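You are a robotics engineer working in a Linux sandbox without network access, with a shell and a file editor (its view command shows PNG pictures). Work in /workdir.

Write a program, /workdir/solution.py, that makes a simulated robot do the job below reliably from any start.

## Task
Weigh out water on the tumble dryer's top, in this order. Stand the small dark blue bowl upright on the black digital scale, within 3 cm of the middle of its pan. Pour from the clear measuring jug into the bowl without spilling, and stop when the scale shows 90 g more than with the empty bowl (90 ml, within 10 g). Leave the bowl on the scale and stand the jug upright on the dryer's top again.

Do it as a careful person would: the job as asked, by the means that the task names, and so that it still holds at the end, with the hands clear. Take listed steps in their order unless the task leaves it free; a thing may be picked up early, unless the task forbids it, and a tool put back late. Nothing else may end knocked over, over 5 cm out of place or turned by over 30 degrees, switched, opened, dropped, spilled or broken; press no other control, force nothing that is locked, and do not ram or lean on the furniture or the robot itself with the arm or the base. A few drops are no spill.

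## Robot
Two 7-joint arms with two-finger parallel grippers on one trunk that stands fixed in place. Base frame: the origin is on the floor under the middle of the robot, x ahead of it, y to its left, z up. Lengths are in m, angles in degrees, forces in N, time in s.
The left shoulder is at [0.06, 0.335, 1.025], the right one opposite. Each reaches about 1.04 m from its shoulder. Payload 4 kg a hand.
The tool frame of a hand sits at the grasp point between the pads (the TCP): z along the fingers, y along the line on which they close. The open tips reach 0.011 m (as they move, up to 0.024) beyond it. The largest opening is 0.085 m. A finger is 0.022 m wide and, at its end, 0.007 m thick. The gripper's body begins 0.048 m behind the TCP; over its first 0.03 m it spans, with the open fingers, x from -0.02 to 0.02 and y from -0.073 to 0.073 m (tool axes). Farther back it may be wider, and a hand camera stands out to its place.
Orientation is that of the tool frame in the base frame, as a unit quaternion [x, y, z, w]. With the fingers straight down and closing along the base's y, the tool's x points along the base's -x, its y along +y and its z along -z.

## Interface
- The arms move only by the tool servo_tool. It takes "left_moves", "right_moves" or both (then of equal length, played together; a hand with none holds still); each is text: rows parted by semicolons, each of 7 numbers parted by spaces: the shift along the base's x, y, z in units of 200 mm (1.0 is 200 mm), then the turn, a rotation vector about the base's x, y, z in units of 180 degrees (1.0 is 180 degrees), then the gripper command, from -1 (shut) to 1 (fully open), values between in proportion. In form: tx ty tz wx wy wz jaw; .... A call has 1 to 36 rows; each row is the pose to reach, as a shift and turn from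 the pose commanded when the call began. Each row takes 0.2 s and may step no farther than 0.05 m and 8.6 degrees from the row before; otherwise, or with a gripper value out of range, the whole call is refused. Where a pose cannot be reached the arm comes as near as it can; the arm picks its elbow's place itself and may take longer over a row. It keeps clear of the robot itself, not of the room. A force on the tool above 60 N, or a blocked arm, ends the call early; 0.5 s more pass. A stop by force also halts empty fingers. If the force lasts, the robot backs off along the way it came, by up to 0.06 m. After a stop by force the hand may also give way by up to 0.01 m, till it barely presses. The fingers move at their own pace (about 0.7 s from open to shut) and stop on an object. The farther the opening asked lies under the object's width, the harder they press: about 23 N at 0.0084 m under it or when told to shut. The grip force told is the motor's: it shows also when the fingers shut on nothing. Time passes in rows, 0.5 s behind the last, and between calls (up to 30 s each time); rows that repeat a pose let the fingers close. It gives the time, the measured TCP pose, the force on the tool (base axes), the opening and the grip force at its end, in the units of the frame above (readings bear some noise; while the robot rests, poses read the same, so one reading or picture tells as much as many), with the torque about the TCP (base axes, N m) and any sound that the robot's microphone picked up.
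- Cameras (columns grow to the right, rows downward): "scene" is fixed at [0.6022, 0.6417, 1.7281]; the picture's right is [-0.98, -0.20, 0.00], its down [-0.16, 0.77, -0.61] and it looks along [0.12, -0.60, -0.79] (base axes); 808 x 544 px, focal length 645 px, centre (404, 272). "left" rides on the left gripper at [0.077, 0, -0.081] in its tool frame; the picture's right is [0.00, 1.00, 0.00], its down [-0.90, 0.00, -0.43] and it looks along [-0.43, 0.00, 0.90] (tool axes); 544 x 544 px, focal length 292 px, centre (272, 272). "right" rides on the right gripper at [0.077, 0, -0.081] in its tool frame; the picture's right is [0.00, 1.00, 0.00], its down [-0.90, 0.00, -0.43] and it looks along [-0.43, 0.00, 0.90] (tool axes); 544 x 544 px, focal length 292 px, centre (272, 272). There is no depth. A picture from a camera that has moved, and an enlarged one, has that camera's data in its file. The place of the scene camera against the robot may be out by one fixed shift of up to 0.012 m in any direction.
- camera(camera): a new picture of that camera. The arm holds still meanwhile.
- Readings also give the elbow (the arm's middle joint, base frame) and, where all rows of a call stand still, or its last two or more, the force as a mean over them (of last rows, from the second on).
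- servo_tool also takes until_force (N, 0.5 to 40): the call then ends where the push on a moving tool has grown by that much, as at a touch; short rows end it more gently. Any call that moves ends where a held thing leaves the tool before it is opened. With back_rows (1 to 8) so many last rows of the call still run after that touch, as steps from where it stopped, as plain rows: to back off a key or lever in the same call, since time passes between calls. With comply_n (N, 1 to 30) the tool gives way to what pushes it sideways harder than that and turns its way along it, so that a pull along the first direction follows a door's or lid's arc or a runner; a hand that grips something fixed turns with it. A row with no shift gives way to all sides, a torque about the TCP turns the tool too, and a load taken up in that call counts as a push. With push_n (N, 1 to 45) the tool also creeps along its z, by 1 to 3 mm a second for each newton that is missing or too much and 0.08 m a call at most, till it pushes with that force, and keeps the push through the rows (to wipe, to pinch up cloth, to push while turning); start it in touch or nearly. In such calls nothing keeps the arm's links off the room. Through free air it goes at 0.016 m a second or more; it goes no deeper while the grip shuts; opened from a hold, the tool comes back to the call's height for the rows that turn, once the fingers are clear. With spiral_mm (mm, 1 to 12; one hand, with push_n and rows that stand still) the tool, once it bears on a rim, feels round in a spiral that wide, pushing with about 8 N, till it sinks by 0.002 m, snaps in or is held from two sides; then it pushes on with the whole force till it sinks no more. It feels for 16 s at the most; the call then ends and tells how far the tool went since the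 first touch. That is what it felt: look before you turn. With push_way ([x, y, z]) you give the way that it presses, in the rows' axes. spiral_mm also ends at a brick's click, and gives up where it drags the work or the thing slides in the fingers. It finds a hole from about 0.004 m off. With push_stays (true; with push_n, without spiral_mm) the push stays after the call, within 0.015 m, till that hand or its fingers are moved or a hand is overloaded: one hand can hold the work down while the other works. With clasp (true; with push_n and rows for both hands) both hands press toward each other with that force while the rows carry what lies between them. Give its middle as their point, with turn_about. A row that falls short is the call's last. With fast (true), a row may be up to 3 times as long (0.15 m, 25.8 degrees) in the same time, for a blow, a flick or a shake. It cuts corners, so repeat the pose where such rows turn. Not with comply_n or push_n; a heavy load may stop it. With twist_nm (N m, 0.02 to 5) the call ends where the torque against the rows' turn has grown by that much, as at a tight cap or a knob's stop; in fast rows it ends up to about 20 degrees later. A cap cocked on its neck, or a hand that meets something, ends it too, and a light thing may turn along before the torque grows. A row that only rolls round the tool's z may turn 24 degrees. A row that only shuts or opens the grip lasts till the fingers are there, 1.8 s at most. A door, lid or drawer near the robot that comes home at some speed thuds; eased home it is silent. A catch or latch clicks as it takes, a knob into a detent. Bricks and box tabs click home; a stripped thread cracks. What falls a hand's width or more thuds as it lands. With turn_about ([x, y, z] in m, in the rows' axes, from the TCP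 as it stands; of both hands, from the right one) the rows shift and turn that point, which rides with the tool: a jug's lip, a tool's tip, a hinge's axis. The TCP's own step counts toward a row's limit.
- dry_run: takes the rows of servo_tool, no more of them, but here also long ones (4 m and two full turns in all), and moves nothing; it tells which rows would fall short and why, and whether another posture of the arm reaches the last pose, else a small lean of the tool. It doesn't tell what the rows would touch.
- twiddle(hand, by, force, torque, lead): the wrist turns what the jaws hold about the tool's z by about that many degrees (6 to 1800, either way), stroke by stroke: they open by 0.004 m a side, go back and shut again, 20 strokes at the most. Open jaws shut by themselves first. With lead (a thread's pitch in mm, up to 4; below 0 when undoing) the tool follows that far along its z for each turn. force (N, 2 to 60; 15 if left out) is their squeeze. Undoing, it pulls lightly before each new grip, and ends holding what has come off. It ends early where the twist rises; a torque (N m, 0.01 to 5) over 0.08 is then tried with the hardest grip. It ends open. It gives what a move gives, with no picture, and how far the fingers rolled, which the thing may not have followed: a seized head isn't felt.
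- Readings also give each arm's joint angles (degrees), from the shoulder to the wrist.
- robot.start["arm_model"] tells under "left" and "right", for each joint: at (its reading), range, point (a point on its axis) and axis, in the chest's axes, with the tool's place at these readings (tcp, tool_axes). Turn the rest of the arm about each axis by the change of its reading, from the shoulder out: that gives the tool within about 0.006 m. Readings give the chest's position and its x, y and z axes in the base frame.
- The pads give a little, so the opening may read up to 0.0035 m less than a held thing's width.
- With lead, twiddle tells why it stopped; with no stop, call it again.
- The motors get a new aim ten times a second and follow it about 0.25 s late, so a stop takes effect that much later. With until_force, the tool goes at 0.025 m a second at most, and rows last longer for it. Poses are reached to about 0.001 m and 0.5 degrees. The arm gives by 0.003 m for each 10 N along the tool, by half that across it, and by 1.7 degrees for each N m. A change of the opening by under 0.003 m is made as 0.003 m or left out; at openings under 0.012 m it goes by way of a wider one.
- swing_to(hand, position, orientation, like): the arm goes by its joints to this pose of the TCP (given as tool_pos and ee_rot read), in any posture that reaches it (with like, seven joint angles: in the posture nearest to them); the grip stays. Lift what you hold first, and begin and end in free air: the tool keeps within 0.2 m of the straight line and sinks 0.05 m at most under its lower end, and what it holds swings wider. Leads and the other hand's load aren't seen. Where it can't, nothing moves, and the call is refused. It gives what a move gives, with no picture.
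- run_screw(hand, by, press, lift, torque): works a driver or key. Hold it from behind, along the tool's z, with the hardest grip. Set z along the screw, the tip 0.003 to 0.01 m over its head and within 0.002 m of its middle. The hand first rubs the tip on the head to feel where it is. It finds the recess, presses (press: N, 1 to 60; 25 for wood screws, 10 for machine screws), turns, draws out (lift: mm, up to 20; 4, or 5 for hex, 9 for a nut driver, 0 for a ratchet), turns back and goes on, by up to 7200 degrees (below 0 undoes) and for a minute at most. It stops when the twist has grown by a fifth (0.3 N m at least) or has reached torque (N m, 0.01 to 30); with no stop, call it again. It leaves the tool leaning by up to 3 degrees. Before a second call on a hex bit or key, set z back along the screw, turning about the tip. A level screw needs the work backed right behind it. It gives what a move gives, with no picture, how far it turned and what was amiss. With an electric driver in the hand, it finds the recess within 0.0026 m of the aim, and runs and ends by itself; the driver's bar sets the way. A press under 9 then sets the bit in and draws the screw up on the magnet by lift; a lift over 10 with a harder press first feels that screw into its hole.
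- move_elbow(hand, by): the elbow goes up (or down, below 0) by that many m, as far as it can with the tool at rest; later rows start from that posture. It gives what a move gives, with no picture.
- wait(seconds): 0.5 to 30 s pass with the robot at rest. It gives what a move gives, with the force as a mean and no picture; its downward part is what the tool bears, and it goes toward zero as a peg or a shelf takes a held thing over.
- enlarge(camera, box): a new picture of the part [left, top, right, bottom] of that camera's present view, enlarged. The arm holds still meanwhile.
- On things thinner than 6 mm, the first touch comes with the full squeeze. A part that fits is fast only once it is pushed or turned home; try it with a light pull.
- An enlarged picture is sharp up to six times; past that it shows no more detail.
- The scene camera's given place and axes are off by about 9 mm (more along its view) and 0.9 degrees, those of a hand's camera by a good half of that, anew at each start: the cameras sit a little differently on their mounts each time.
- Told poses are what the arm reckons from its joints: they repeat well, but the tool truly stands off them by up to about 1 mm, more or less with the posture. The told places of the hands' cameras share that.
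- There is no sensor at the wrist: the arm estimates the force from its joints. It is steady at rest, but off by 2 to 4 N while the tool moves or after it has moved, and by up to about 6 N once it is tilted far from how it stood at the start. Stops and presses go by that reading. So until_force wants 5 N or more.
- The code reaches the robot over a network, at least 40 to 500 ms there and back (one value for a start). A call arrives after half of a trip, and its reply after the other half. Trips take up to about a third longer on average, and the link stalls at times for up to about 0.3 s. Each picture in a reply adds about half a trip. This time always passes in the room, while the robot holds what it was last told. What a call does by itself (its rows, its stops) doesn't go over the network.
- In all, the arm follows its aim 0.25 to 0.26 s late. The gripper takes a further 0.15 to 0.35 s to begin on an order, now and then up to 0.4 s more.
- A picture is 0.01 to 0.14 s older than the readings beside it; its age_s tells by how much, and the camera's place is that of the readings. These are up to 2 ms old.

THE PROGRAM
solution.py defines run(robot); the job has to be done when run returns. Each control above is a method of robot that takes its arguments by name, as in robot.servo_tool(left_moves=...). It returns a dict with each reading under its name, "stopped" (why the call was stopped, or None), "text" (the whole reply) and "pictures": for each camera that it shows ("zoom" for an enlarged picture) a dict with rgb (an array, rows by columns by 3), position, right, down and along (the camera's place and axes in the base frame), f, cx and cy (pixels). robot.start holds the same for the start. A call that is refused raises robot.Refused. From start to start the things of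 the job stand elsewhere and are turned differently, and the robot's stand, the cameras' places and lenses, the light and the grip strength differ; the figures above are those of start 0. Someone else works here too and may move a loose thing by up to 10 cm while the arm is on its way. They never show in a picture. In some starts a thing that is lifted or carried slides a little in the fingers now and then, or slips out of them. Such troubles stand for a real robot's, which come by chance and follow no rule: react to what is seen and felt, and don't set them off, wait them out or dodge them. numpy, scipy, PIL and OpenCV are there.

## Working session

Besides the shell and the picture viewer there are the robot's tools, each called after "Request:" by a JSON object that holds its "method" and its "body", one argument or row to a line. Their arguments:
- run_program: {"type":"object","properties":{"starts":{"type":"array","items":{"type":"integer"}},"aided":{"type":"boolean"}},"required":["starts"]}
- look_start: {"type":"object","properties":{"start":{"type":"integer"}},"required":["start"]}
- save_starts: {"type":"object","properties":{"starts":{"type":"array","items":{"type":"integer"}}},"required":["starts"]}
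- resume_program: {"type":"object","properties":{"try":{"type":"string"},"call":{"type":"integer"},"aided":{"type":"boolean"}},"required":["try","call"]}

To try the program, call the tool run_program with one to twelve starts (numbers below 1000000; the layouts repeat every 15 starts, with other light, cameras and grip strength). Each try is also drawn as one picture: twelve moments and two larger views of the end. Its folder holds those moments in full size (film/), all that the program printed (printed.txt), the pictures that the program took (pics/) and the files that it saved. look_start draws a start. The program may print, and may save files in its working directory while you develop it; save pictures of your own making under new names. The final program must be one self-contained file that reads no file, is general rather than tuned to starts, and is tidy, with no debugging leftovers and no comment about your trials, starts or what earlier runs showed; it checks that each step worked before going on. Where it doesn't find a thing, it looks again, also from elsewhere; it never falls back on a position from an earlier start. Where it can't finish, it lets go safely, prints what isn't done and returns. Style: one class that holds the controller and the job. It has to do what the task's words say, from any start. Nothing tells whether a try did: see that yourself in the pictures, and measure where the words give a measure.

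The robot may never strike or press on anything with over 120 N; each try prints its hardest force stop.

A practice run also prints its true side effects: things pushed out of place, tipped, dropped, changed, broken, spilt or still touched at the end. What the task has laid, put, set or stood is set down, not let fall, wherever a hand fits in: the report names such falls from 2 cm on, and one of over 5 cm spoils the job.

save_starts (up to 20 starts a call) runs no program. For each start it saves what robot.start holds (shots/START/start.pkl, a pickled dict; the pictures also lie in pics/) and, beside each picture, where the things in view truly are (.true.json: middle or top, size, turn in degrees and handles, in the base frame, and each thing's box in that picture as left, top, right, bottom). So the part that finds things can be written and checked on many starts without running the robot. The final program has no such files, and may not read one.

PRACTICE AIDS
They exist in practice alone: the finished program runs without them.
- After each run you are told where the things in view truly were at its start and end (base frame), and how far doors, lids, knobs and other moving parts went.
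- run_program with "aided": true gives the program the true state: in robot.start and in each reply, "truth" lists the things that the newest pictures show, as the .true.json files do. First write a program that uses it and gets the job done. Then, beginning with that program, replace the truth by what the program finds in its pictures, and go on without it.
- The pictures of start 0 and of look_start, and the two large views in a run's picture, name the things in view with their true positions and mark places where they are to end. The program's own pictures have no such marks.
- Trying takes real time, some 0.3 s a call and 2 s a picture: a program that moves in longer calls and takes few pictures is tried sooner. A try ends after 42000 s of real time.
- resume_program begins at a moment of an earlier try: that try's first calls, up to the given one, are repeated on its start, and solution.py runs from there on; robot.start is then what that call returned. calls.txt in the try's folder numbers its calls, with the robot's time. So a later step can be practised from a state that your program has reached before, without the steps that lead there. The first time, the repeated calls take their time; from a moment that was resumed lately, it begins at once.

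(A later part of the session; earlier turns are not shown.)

View /tmp/m0.png

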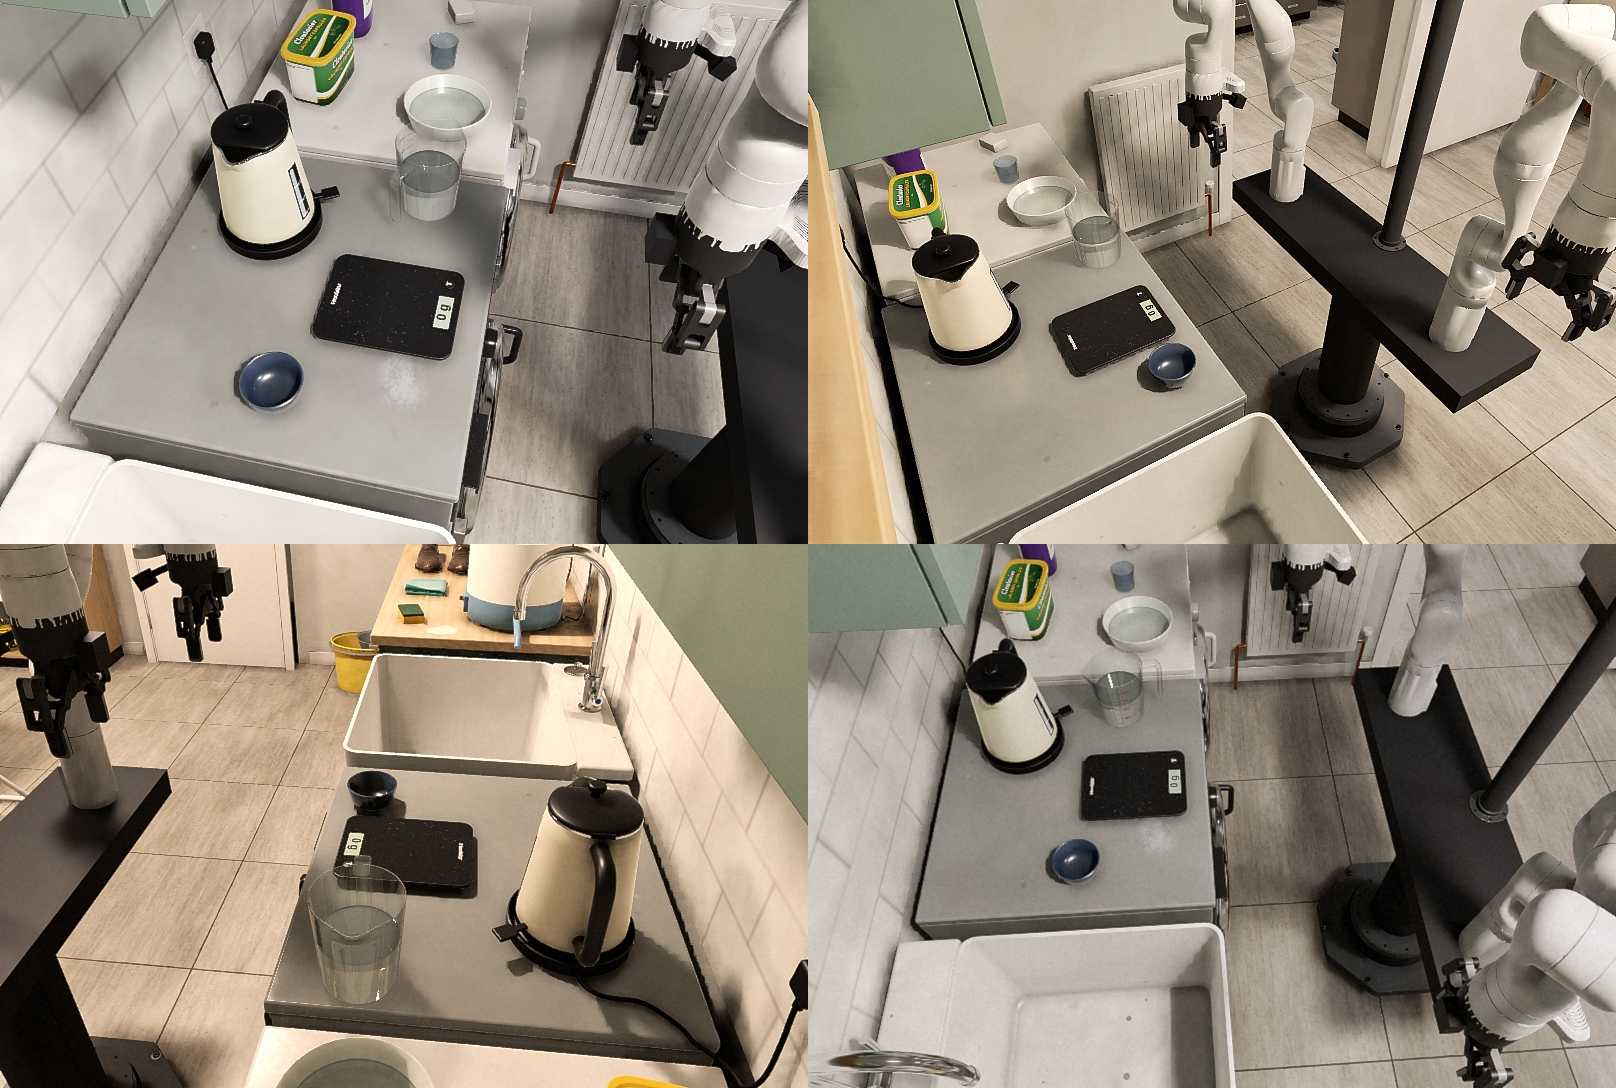

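View /tmp/m1.png

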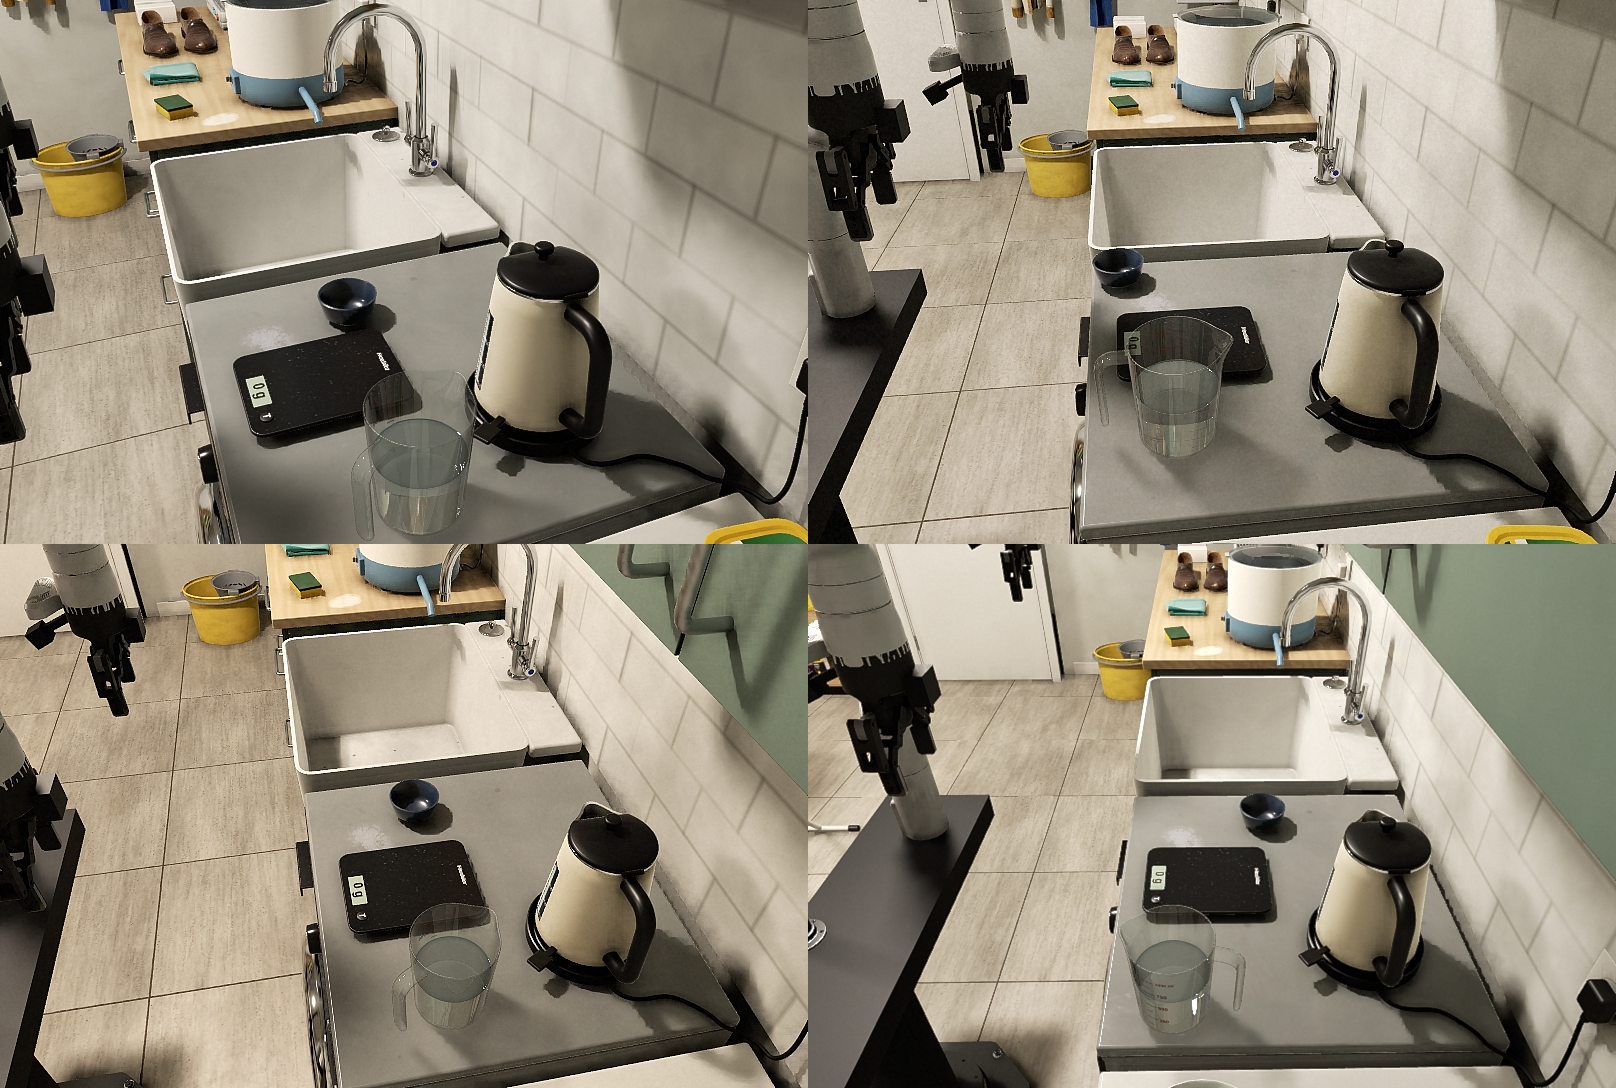

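View /tmp/m2.png

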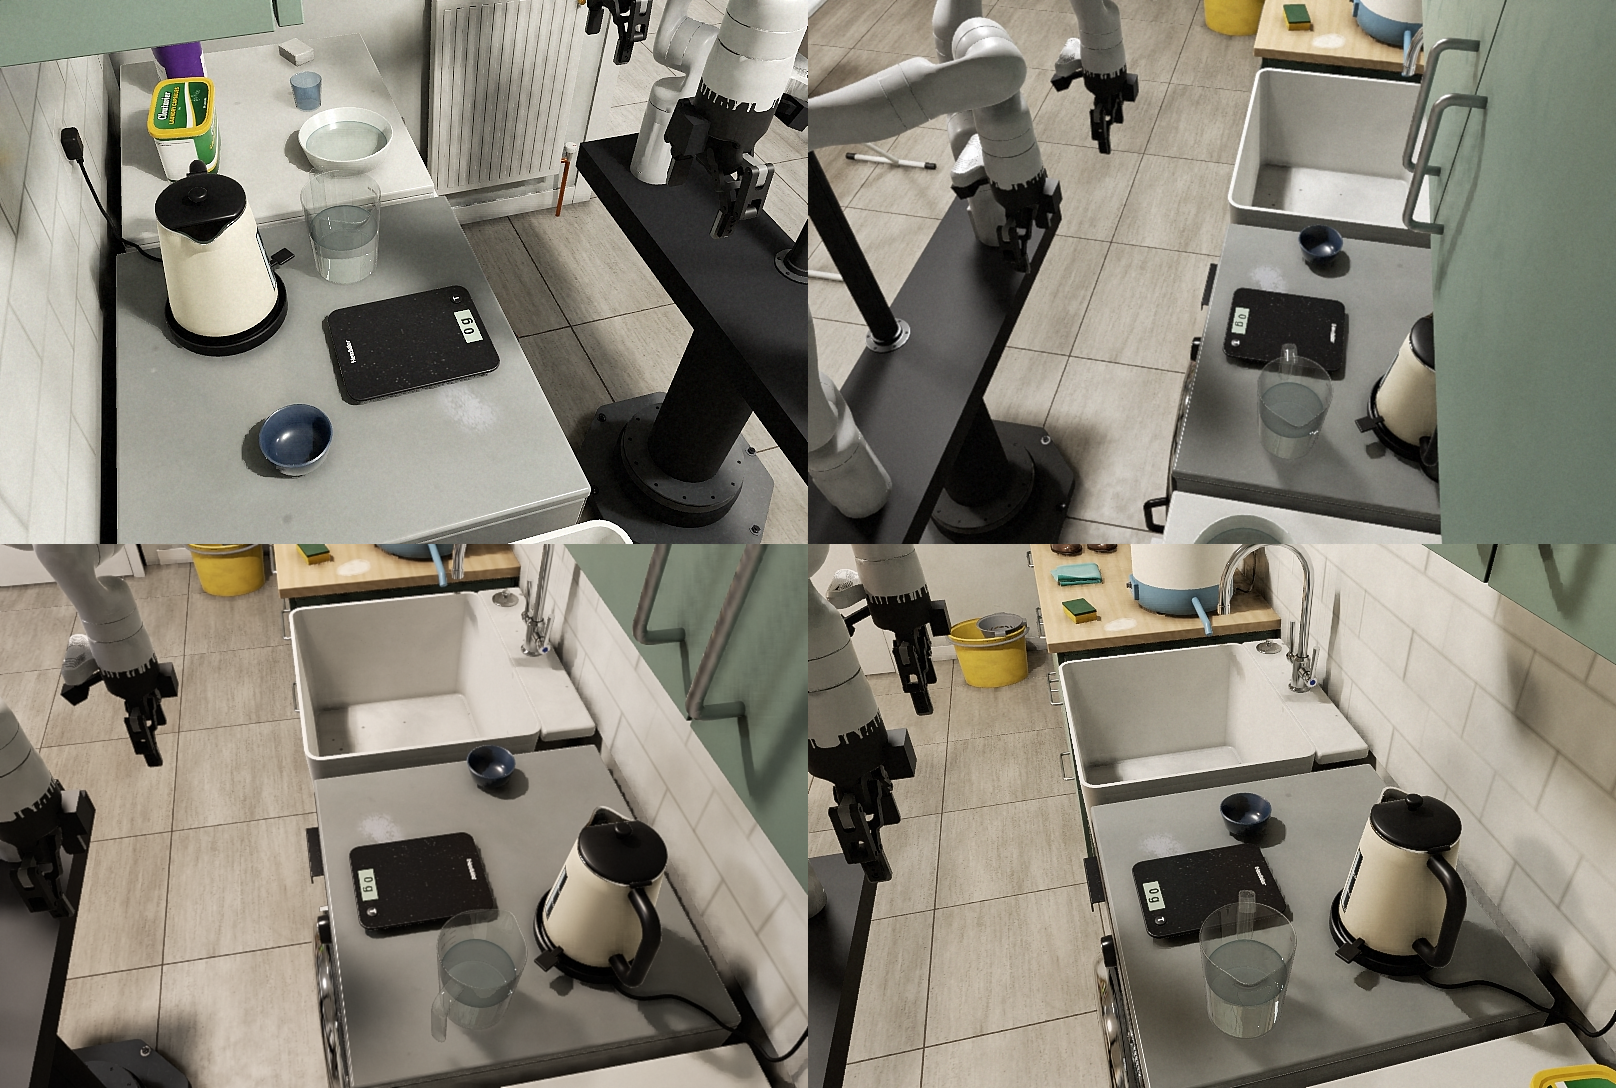

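View /tmp/m3.png

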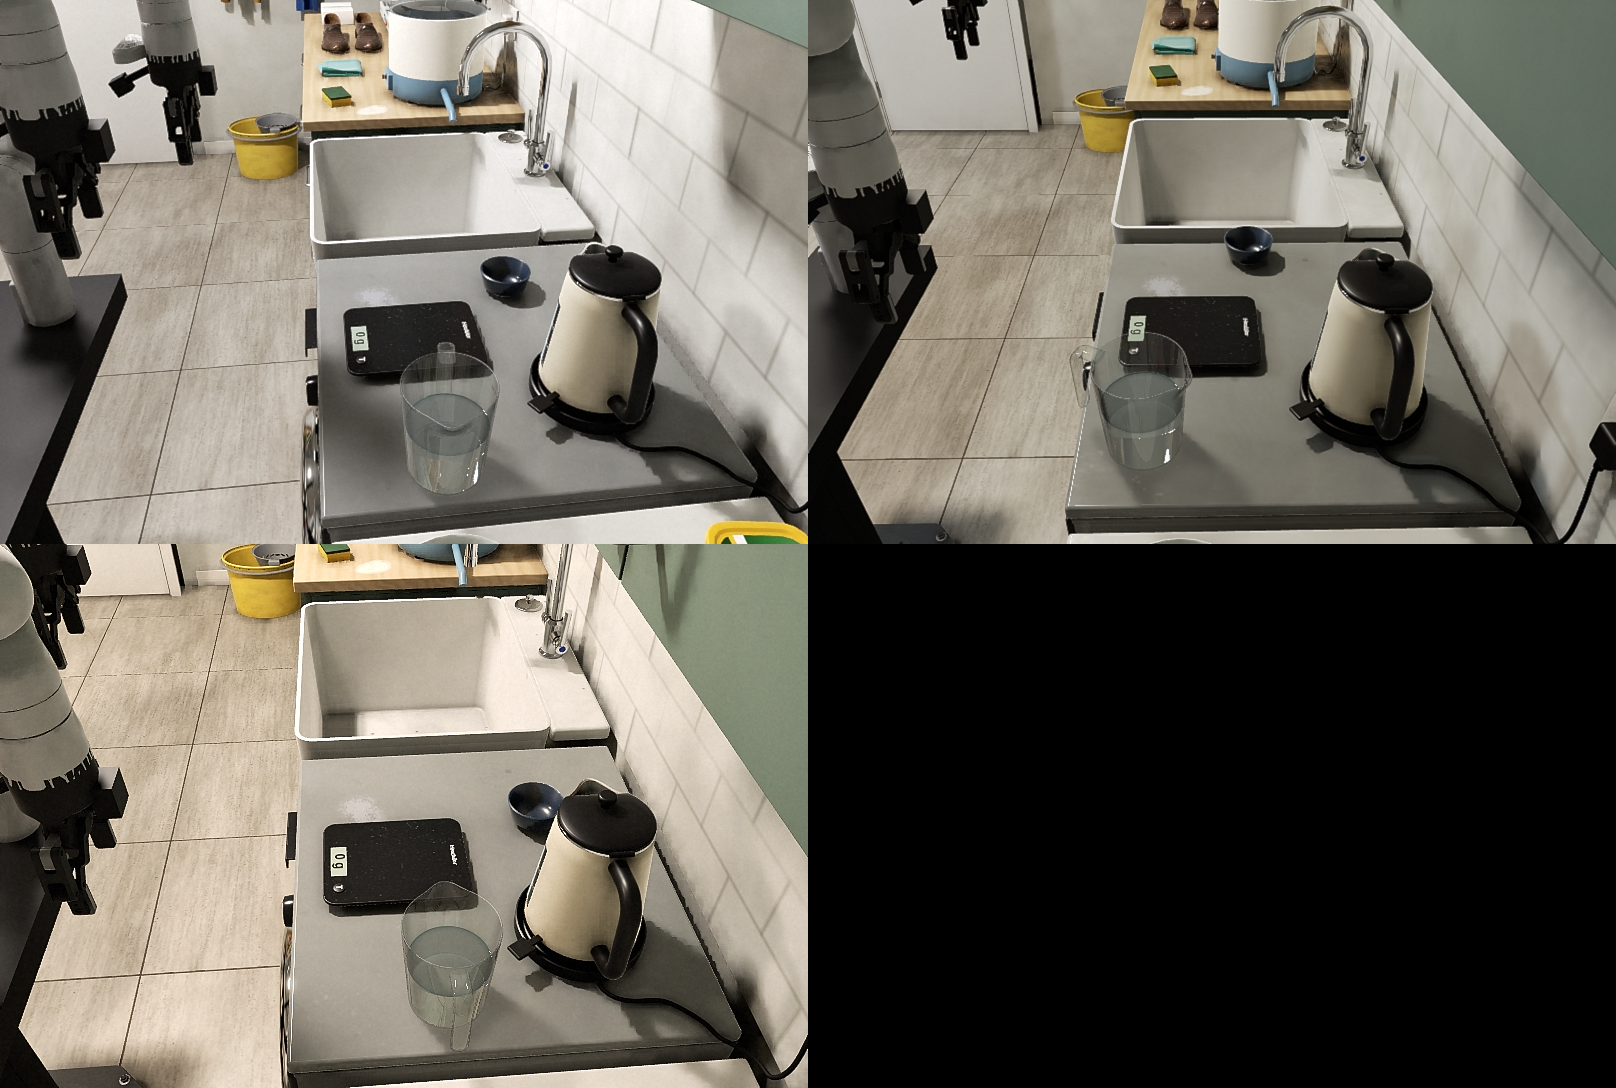

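```bash
mkdir -p /workdir/dev && cd /workdir/dev && cat > base.py <<'EOF'
import json, math, pickle, time
import numpy as np, cv2
from scipy.spatial.transform import Rotation as Rot

def unit(v):
    v=np.asarray(v,float); return v/np.linalg.norm(v)
def rot(axis,deg): return Rot.from_rotvec(unit(axis)*np.radians(deg)).as_matrix()
def frame(z,x):
    z=unit(z); x=np.asarray(x,float); x=unit(x-z*(x@z)); return np.column_stack([x,np.cross(z,x),z])
def cam_pose(pos,target,up=(0,0,1)):
    """tool pose such that the camera is at pos, looks at target; tool +x on the 'up' side"""
    a=unit(np.subtract(target,pos)); C=frame(a,up)
    Ct=frame([-0.43,0,0.90],[1,0,0])
    R=C@Ct.T
    return np.asarray(pos)-R@np.array([0.077,0,-0.081]),R
class B:
    def __init__(s,robot):
        s.r=robot; s.last=robot.start; s.cmd={}; s.jaw={'left':1.0,'right':1.0}; s.n=0
        for h in('left','right'):
            s.cmd[h]=s.pose(h); s.jaw[h]=float(np.clip(s.last[h+'_finger_gap']/0.085*2-1,-1,1))
    def pose(s,h): return np.array(s.last[h+'_tool_pos']),Rot.from_quat(s.last[h+'_ee_rot']).as_matrix()
    def note(s,rep,tag=''):
        s.last=rep
        return rep
    def show(s,h,tag=''):
        l=s.last; p,R=s.pose(h); e=Rot.from_matrix(R@s.cmd[h][1].T).as_rotvec(degrees=True)
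        print(tag,'t',l['clock'],'pos',l[h+'_tool_pos'],'err',np.round((p-s.cmd[h][0])*1000,1),np.round(e,2),'F',l[h+'_wrist_force'],'M',l[h+'_moment'],'gap',l[h+'_finger_gap'],l[h+'_gripper_force'],'q',l[h+'_joint angles'],'stop',l['stopped'])
    def swing(s,h,p,R,like=None):
        kw={} if like is None else {'like':list(map(float,like))}
        s.note(s.r.swing_to(hand=h,position=[float(v) for v in p],orientation=[float(v) for v in Rot.from_matrix(R).as_quat()],**kw))
        s.cmd[h]=(np.array(p,float),R)
    def rows(s,h,poses,jaw=None,**kw):
        if jaw is not None: s.jaw[h]=jaw
        for i in range(0,len(poses),36):
            p0,R0=s.cmd[h]; out=[]
            for p,R in poses[i:i+36]:
                v=np.r_[(p-p0)/0.2,Rot.from_matrix(R@R0.T).as_rotvec()/np.pi,s.jaw[h]]
                out.append(' '.join('%.6f'%x for x in v))
            s.note(s.r.servo_tool(**{h+'_moves':';'.join(out)},**kw))
            s.cmd[h]=poses[i:i+36][-1]
            if s.last['stopped']:
                s.cmd[h]=s.pose(h); break
        return s.last
    def move(s,h,p=None,R=None,jaw=None,v=0.03,w=6,hold=0,**kw):
        p0,R0=s.cmd[h]; p=p0 if p is None else np.array(p,float); R=R0 if R is None else R
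        rv=Rot.from_matrix(R@R0.T).as_rotvec()
        n=max(1,int(np.ceil(max(np.linalg.norm(p-p0)/v,np.degrees(np.linalg.norm(rv))/w))))
        return s.rows(h,[(p0+(p-p0)*k/n,Rot.from_rotvec(rv*k/n).as_matrix()@R0) for k in range(1,n+1)]+[(p,R)]*hold,jaw,**kw)
    def truth(s,name,rep=None):
        t=(rep or s.last).get('truth')
        return [x for x in t if x['name']==name][0]
def project(pic,P):
    d=np.asarray(P,float)-pic['position']; z=d@np.asarray(pic['along'])
    return np.stack([pic['cx']+pic['f']*(d@np.asarray(pic['right']))/z,pic['cy']+pic['f']*(d@np.asarray(pic['down']))/z],-1)
EOF
cat > e1.py <<'EOF'
def run(robot):
    b=B(robot); print(robot.start.keys()); print(robot.start['truth'])
    J=np.array(b.truth('water jug')['centre']); Bo=np.array(b.truth('lather bowl')['centre'])
    pic=robot.start['pictures']['scene']
    for P,w in((J,100),(Bo,50)):
        u,v=project(pic,P); r=robot.enlarge(camera='scene',box=[int(u-w),int(v-w),int(u+w),int(v+w)]); print(r['text']); print({k:(v if k!='rgb' else v.shape) for k,v in r['pictures']['zoom'].items()})
    views=[('right',J+[-0.2,0,0.2],J),('right',J+[-0.26,0,0.05],J),('right',J+[-0.15,-0.22,0.10],J),('right',J+[-0.03,0,0.30],J),('right',J+[0,-0.24,0.12],J)]
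    for h,c,t in views:
        p,R=cam_pose(c,t,up=(0,0,1) if c[2]-t[2]<0.25 else (1,0,0))
        try:
            b.swing(h,p,R); b.show(h); print(b.last['text'])
            r=robot.camera(camera=h); print(r['clock'])
            r=robot.enlarge(camera=h,box=[122,122,422,422]); print(r['clock'])
        except robot.Refused as e: print('refused',e)
    r=b.move('right',b.cmd['right'][0]+[0,0,0.05]); print(r['text']); print(r.keys(), r['pictures'].keys())
EOF
cat base.py e1.py > ../solution.py
```

```text
(no output)
```

Request:
{"method": "run_program", "body": {
  "starts": [5],
  "aided": true
}}

```text
start 5: the program crashed; ended at 5 s after 6 calls; force stops 0; side effects: none; picture: runs/002_start5/film.png
truly, at the start (base frame, m): lather bowl middle [0.595, 0.187, 0.871], turned 29.0 degrees; powder scale pan top [0.718, -0.03, 0.868], turned -90.0 degrees; water jug middle [0.654, -0.209, 0.922], turned -176.0 degrees; tumble dryer top top [0.832, -0.05, 0.85], turned -90.0 degrees; tumble dryer water tank middle [0.615, 0.138, 0.768], slid to 0.0 (shut 0.0, open 0.2); powder scale tare button middle [0.614, -0.085, 0.869], slid to -0.0 (shut 0.0, open 0.002); tumble dryer program dial middle [0.533, -0.045, 0.776], turned to 0.0 degrees (shut 0.0, open 315.0); powder scale middle [0.7, -0.03, 0.859], turned -90.0 degrees
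truly, at the end (base frame, m): lather bowl middle [0.595, 0.187, 0.871], turned 29.0 degrees; powder scale pan top [0.718, -0.03, 0.868], turned -90.0 degrees; water jug middle [0.654, -0.209, 0.922], turned -176.0 degrees; tumble dryer top top [0.832, -0.05, 0.85], turned -90.0 degrees; vinegar bowl middle [0.69, -0.51, 0.876], turned -90.0 degrees; tumble dryer power button middle [0.541, -0.2, 0.76], slid to -0.0 (shut 0.0, open 0.002); powder scale tare button middle [0.614, -0.085, 0.869], slid to -0.0 (shut 0.0, open 0.002); kettle switch middle [0.853, -0.227, 0.888], turned to 0.0 degrees (shut 0.0, open 14.0); tumble dryer program dial middle [0.533, -0.045, 0.776], turned to 0.0 degrees (shut 0.0, open 315.0); powder scale middle [0.7, -0.03, 0.859], turned -90.0 degrees; tumble dryer water tank middle [0.615, 0.138, 0.768], slid to 0.0 (shut 0.0, open 0.2); kettle middle [0.95, -0.203, 0.964], turned -90.0 degrees; kettle base middle [0.95, -0.172, 0.861], turned -90.0 degrees
truly, parts that move: tumble dryer water tank slides from 0 (shut) to 200 (open) mm: 0 at the start, 0 to 0 on the way, 0 at the end; powder scale tare button slides from 0 (shut) to 2 (open) mm: -0 at the start, -0 to -0 on the way, -0 at the end; tumble dryer program dial turns from 0 (shut) to 315 (open) degrees: 0 at the start, 0 to 0 on the way, 0 at the end; tumble dryer start button slides from 0 (shut) to 2 (open) mm: -0 at the start, -0 to -0 on the way, -0 at the end; washing machine soap drawer slides from 0 (shut) to 200 (open) mm: 0 at the start, 0 to 0 on the way, 0 at the end; tumble dryer power button slides from 0 (shut) to 2 (open) mm: -0 at the start, -0 to -0 on the way, -0 at the end; kettle switch turns from 0 (shut) to 14 (open) degrees: 0 at the start, 0 to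 0 on the way, 0 at the end; washing machine program dial turns from 0 (shut) to 315 (open) degrees: 0 at the start, 0 to 0 on the way, 0 at the end
les': [[0.614, -0.085, 0.871]], 'moves': 'slides', 'axis': [0.0, 0.0, -1.0], 'now': -0.0, 'shut_open': [0.0, 0.002]}, {'name': 'tumble dryer program dial', 'centre': [0.533, -0.045, 0.776], 'handles': [[0.531, -0.045, 0.776]], 'moves': 'turns', 'axis': [1.0, 0.0, 0.0], 'pivot': [0.543, -0.045, 0.776], 'now': 0.0, 'shut_open': [0.0, 315.0]}, {'name': 'powder scale', 'centre': [0.7, -0.03, 0.859], 'size': [0.17, 0.22, 0.018], 'yaw': -90.0, 'tilt': 0, 'foot_top_z': [0.85, 0.868]}]
2.72 times; it has an f, cx and cy of its own
{'position': array([ 0.6274, -0.8738,  1.4939]), 'right': array([ 0.9924, -0.1232,  0.    ]), 'down': array([-0.0625, -0.5034, -0.8618]), 'along': array([ 0.1062,  0.8552, -0.5073]), 'f': 1837.7, 'cx': 523.7, 'cy': -59.8, 'age_s': 0.089, 'rgb': (544, 808, 3)}
5.44 times; it has an f, cx and cy of its own
{'position': array([ 0.6274, -0.8738,  1.4939]), 'right': array([ 0.9924, -0.1232,  0.    ]), 'down': array([-0.0625, -0.5034, -0.8618]), 'along': array([ 0.1062,  0.8552, -0.5073]), 'f': 3675.4, 'cx': 899.0, 'cy': 261.1, 'age_s': 0.066, 'rgb': (544, 808, 3)}
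refused it found no way there; nothing moved
refused it found no way there; nothing moved
 t 5.1 pos [0.5533, -0.3564, 0.9523] err [0.1 0.4 0. ] [0.17 0.09 0.11] F [2.8, -0.4, -3.9] M [0.53, -0.16, 0.44] gap 0.0853 0.1 q [-77.6, 82.3, -58.8, 107.3, -47.7, 45.4, 146.2] stop None
clock: 5.1
left_tool_pos: [0.4243, 0.1769, 1.1032]
left_ee_rot: [0.0, 1.0, 0.0, 0.0]
left_wrist_force: [0.3, -0.1, -0.1]
left_moment: [-0.02, 0.08, -0.08]
left_finger_gap: 0.0853
left_gripper_force: 0.0
left_joint angles: [3.3, 12.8, -25.1, 82.7, 5.4, 85.7, 151.8]
left_elbow: [0.1511, 0.331, 1.4361]
right_tool_pos: [0.5533, -0.3564, 0.9523]
right_ee_rot: [0.597, 0.315, 0.651, -0.346]
right_wrist_force: [2.8, -0.4, -3.9]
right_moment: [0.53, -0.16, 0.44]
right_finger_gap: 0.0853
right_gripper_force: 0.1
right_joint angles: [-77.6, 82.3, -58.8, 107.3, -47.7, 45.4, 146.2]
right_elbow: [0.1412, -0.7378, 1.086]
chest position: [0.0, 0.0001, 1.0248]
chest axes: [[1.0, -0.0001, 0.0], [0.0001, 1.0, 0.0], [0.0, 0.0, 1.0]]
Traceback (most recent call last):
  File "solution.py", line 66, in run
    r=robot.camera(camera=h); print(r['clock'])
                                    ~^^^^^^^^^
KeyError: 'clock'
```

```bash
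cd /workdir; ls -R runs/002_start5; cat runs/002_start5/calls.txt
```

```text
runs/002_start5:
calls.txt
film
film.png
pics
printed.txt
solution.py

runs/002_start5/film:
00_0s.png
01_0s.png
02_0s.png
03_5s.png
04_5s.png
05_5s.png
06_5s.png
07_5s.png
08_5s.png
09_5s.png
10_5s.png
11_5s.png

runs/002_start5/pics:
000_left.json
000_left.png
000_right.json
000_right.png
000_scene.json
000_scene.png
001_zoom.json
001_zoom.png
002_zoom.json
002_zoom.png
007_right.json
007_right.png
1 0.1 s enlarge
2 0.2 s enlarge
3 5.1 s swing_to
4 5.2 s camera
```

View /workdir/runs/002_start5/film.png

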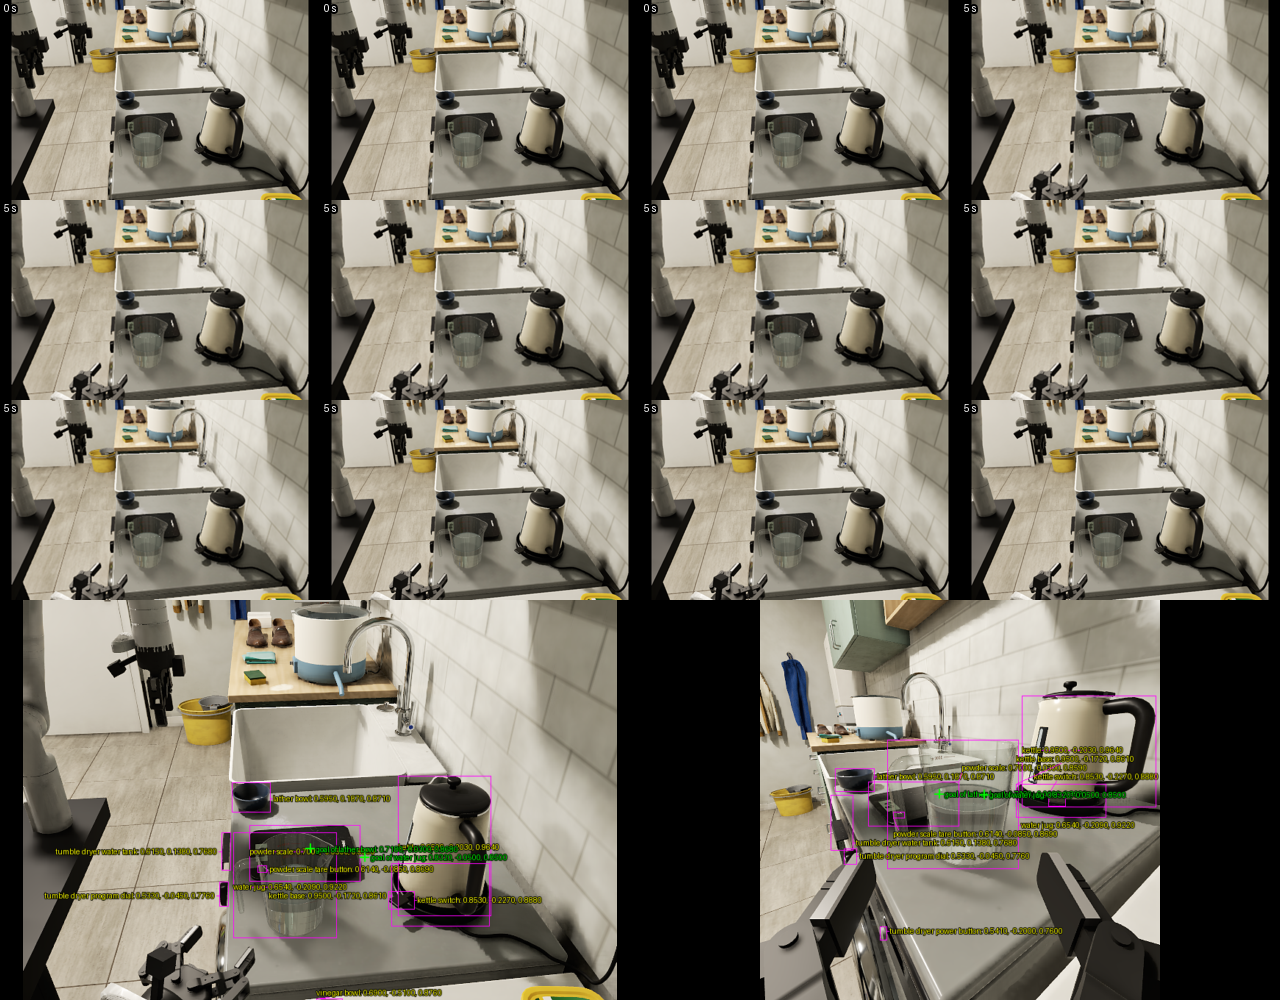

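View /workdir/runs/002_start5/pics/001_zoom.png

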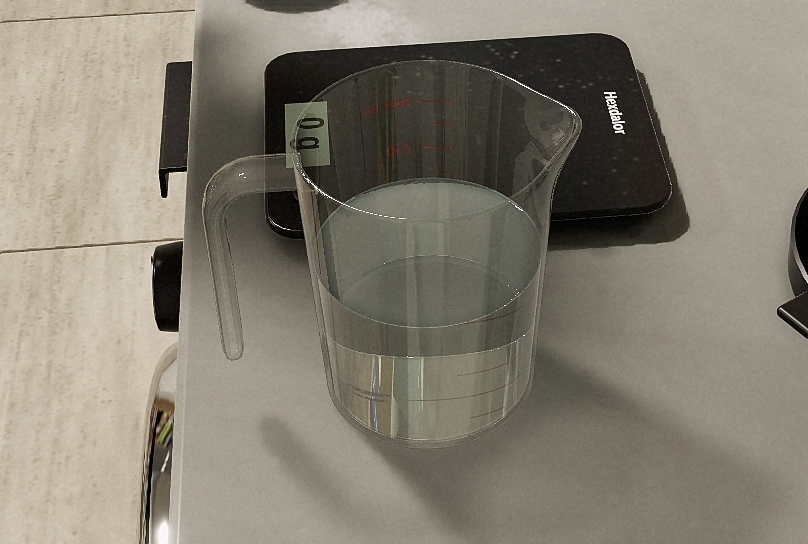

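View /workdir/runs/002_start5/pics/002_zoom.png

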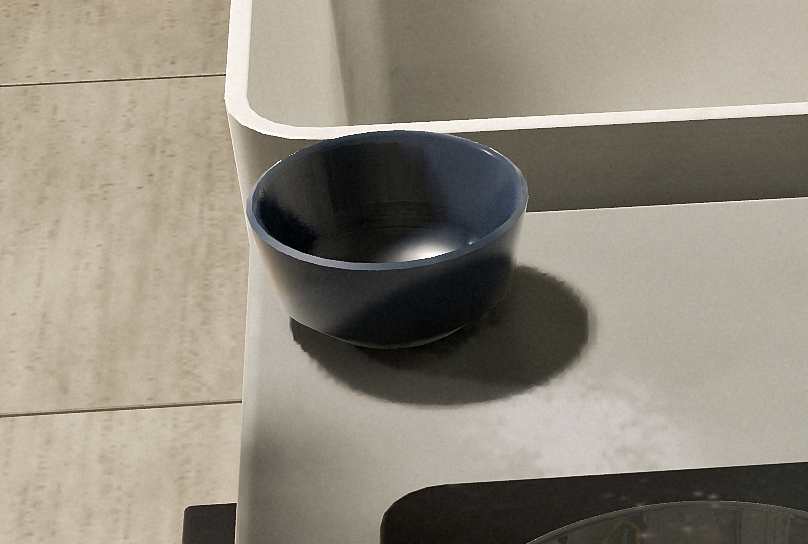

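View /workdir/runs/002_start5/pics/007_right.png

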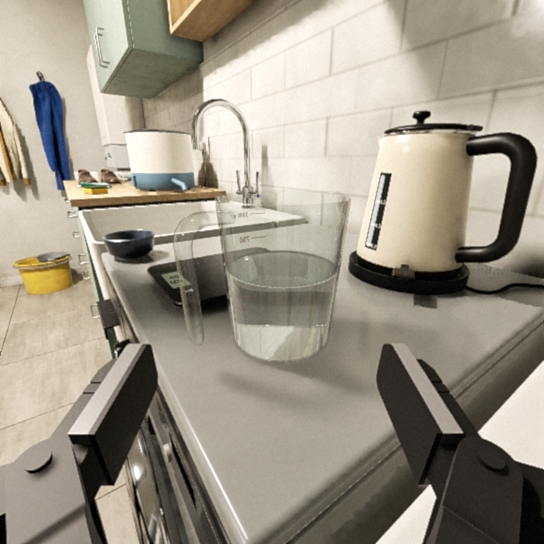

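```bash
cd /workdir/dev && cat > kin.py <<'EOF'
class Arm:
    def __init__(s,start,h):
        m=start['arm_model'][h]; C=np.array(start['chest axes']).T; o=np.array(start['chest position'])
        s.h=h; s.at=np.radians(m['at']); s.lo,s.hi=np.radians(m['range']).T
        s.pt=np.array(m['point'])@C.T+o; s.ax=np.array([unit(a) for a in m['axis']])@C.T
        s.tcp=C@m['tcp']+o; s.R=C@Rot.from_matrix(np.array(m['tool_axes']).T).as_matrix()
        s.K=np.array([np.cross(np.eye(3),a) for a in s.ax]); s.K2=s.K@s.K
    def fk(s,q):
        """q (N,7) rad -> tcp (N,3), R (N,3,3), points (N,7,3), axes (N,7,3)"""
        q=np.atleast_2d(q); N=len(q); R=np.tile(np.eye(3),(N,1,1)); t=np.zeros((N,3)); P=[];A=[]
        for i in range(7):
            P.append(R@s.pt[i]+t); A.append(R@s.ax[i]); d=(q[:,i]-s.at[i])[:,None,None]
            R=R@(np.eye(3)+np.sin(d)*s.K[i]+(1-np.cos(d))*s.K2[i]); t=P[-1]-R@s.pt[i]
        return R@s.tcp+t,R@s.R,np.stack(P,1),np.stack(A,1)
    def ik(s,p,R,q,it=40,margin=3):
        q=np.array(np.atleast_2d(q),float); m=np.radians(margin)
        for k in range(it):
            t,Rt,P,A=s.fk(q)
            e=np.c_[p-t,0.3*Rot.from_matrix(R@Rt.transpose(0,2,1)).as_rotvec()]
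            err=np.linalg.norm(e,axis=1)
            if err.max()<2e-4: break
            J=np.concatenate([np.cross(A,t[:,None]-P),0.3*A],2)
            dq=(J@np.linalg.solve(J.transpose(0,2,1)@J+(1e-5+0.02*err**2)[:,None,None]*np.eye(6),e[...,None]))[...,0]
            dq/=np.maximum(1,np.abs(dq).max(1,keepdims=True)/0.5)
            q=np.clip(q+dq,s.lo+m,s.hi-m)
        return q,err,P
    def solutions(s,p,R,n=200,seed=0):
        rng=np.random.default_rng(seed); q0=rng.uniform(s.lo,s.hi,(n,7)); q0[:,0]*=0.6; q0[:,1]=np.abs(q0[:,1])*0.8; q0[:,2]*=0.6
        q,e,P=s.ik(p,R,q0,60); ok=e<1e-3
        return np.degrees(q[ok]),P[ok]
EOF
cat > t1.py <<'EOF'
exec(open('base.py').read()); exec(open('kin.py').read())
np.set_printoptions(precision=3,suppress=True,linewidth=200)
st=pickle.load(open('../shots/5/start.pkl','rb'))
a=Arm(st,'right'); l=Arm(st,'left')
print(a.fk(np.radians([-77.6, 82.3, -58.8, 107.3, -47.7, 45.4, 146.2]))[:3])
print(a.fk(np.zeros(7))[:4]); print(l.fk(np.zeros(7))[:4])
J=np.array([0.654, -0.209, 0.922])
for c in ([-0.2,0,0.2],[-0.26,0,0.05],[-0.03,0,0.3],[0,-0.24,0.12]):
  for up in (1,-1):
    p,R=cam_pose(J+c,J,up=np.array((0,0,1) if c[2]<0.25 else (1,0,0))*up)
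    t=time.time(); q,P=a.solutions(p,R); print(c,up,len(q),time.time()-t, 'wrist dist',np.linalg.norm(p-R[:,2]*0.3095-[0.06,-0.335,1.025]))
    if len(q): i=np.argsort(-P[:,3,2])[:3]; print(q[i])
EOF
python3 t1.py
```

```text
(array([[ 0.553, -0.357,  0.952]]), array([[[-0.046,  0.827,  0.561],
        [-0.073, -0.562,  0.824],
        [ 0.996, -0.003,  0.086]]]), array([[[ 0.06 , -0.33 ,  0.896],
        [ 0.055, -0.331,  1.025],
        [ 0.093, -0.536,  1.053],
        [ 0.141, -0.738,  1.087],
        [ 0.3  , -0.654,  0.982],
        [ 0.38 , -0.612,  0.926],
        [ 0.474, -0.474,  0.94 ]]]))
(array([[ 0.06 , -0.329,  2.069]]), array([[[-1., -0.,  0.],
        [ 0., -1.,  0.],
        [ 0.,  0.,  1.]]]), array([[[ 0.06 , -0.33 ,  0.896],
        [ 0.06 , -0.335,  1.025],
        [ 0.06 , -0.342,  1.235],
        [ 0.06 , -0.335,  1.446],
        [ 0.06 , -0.329,  1.654],
        [ 0.06 , -0.329,  1.76 ],
        [ 0.06 , -0.329,  1.927]]]), array([[[ 0.,  0.,  1.],
        [-0.,  1.,  0.],
        [-0.,  0., -1.],
        [ 0.,  1., -0.],
        [-0., -0., -1.],
        [ 0.,  1., -0.],
        [-0., -0., -1.]]]))
(array([[0.06 , 0.329, 2.069]]), array([[[-1., -0.,  0.],
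        [ 0., -1.,  0.],
        [ 0.,  0.,  1.]]]), array([[[0.06 , 0.33 , 0.896],
        [0.06 , 0.336, 1.025],
        [0.06 , 0.342, 1.235],
        [0.06 , 0.335, 1.446],
        [0.06 , 0.329, 1.654],
        [0.06 , 0.329, 1.76 ],
        [0.06 , 0.329, 1.927]]]), array([[[ 0.,  0., -1.],
        [ 0.,  1.,  0.],
        [-0.,  0.,  1.],
        [ 0.,  1.,  0.],
        [ 0.,  0.,  1.],
        [ 0.,  1., -0.],
        [ 0.,  0.,  1.]]]))
[-0.2, 0, 0.2] 1 0 0.03949093818664551 wrist dist 0.2221750881753963
[-0.2, 0, 0.2] -1 163 0.038208961486816406 wrist dist 0.531649053908982
[[ 21.004  13.956   5.179  88.901   4.779  58.554 161.993]
 [ 21.029  13.956   5.213  88.902   4.768  58.553 162.003]
 [ 22.596  13.938   7.247  88.96    4.075  58.515 162.595]]
[-0.26, 0, 0.05] 1 11 0.03889632225036621 wrist dist 0.26027232343784756
[[-124.158  -89.556 -160.151  142.     -66.449 -113.982  -56.987]
 [-115.041  -92.607 -151.829  141.741  113.053  101.768  118.918]
 [-114.738  -92.733 -151.551  141.733  113.052  101.351  118.781]]
[-0.26, 0, 0.05] -1 178 0.03948855400085449 wrist dist 0.27413910808572
[[-161.588   -9.358  172.     140.209  -48.792  -29.45  -150.446]
 [  34.459    9.405    3.516  139.893  -54.839  -29.96  -149.22 ]
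 [  34.94     9.416    3.908  139.843  124.998   29.936   30.837]]
[-0.03, 0, 0.3] 1 133 0.03874778747558594 wrist dist 0.5330967154439029
[[  19.078   12.24     2.029   88.458   11.027   49.757  -22.126]
 [  18.827   12.247    1.711   88.449   11.141   49.77   -22.217]
 [  26.117   12.139   10.838   88.778 -172.     -49.385  160.318]]
[-0.03, 0, 0.3] -1 0 0.03848457336425781 wrist dist 0.8212517733043695
[0, -0.24, 0.12] 1 95 0.038041114807128906 wrist dist 0.6886134467224786
[[ -32.179   77.736   -5.688   40.127  111.125 -114.     -58.889]
 [ -32.187   77.738   -5.717   40.126  111.149 -114.     -58.894]
 [ -32.189   77.738   -5.722   40.126  111.153 -114.     -58.894]]
[0, -0.24, 0.12] -1 146 0.03818678855895996 wrist dist 0.6709311285257376
[[-18.219  48.215   0.938  48.225 143.513 -96.279 108.976]
 [-18.467  48.233   0.276  48.207 143.96  -96.132 108.776]
 [-18.724  48.253  -0.41   48.188 144.424 -95.981 108.568]]
```

```bash
cd /workdir/dev && cat >> kin.py <<'EOF'
def best(b,h,p,R):
    a=b.arms[h]; q,P=a.solutions(p,R)
    if not len(q): return None
    cur=np.array(b.last[h+'_joint angles'])
    c=np.abs(q-cur)@np.array([2,2,1.5,1.5,.7,.7,.3])/300-P[:,3,2]*3
    return q[np.argmin(c)]
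def go(b,h,p,R):
    q=best(b,h,p,R)
    if q is None: print('no ik',p); return False
    b.swing(h,p,R,q); b.show(h); return True
EOF
cat > e1.py <<'EOF'
def run(robot):
    b=B(robot); b.arms={h:Arm(robot.start,h) for h in('left','right')}
    J=np.array(b.truth('water jug')['centre']); Bo=np.array(b.truth('lather bowl')['centre'])
    S=np.array(b.truth('powder scale pan')['top'])
    views=[('right',J+[-0.03,0,0.32],J,(1,0,0)),('right',J+[-0.17,0,0.27],J,(1,0,0)),('right',J+[-0.05,-0.22,0.22],J,(0,0,1)),('right',J+[-0.08,-0.28,0.11],J+[0,0,0.01],(0,0,1)),
           ('left',Bo+[0,0,0.25],Bo,(1,0,0)),('left',S+[-0.03,0,0.3],S,(1,0,0)),('left',S+[-0.1,0.25,0.2],J,(0,0,1)),('left',Bo+[-0.08,0.22,0.16],Bo,(0,0,1))]
    for h,c,t,up in views:
        p,R=cam_pose(c,t,up=up)
        try:
            if not go(b,h,p,R): continue
            r=robot.camera(camera=h)
            r=robot.enlarge(camera=h,box=[152,152,392,392])
        except robot.Refused as e: print('refused',e)
    print(r.keys())
    r=b.move('right',b.cmd['right'][0]+[0,0,0.05]); print(r['text']); print(r.keys(), r['pictures'].keys())
EOF
cat base.py kin.py e1.py > ../solution.py
```

```text
(no output)
```

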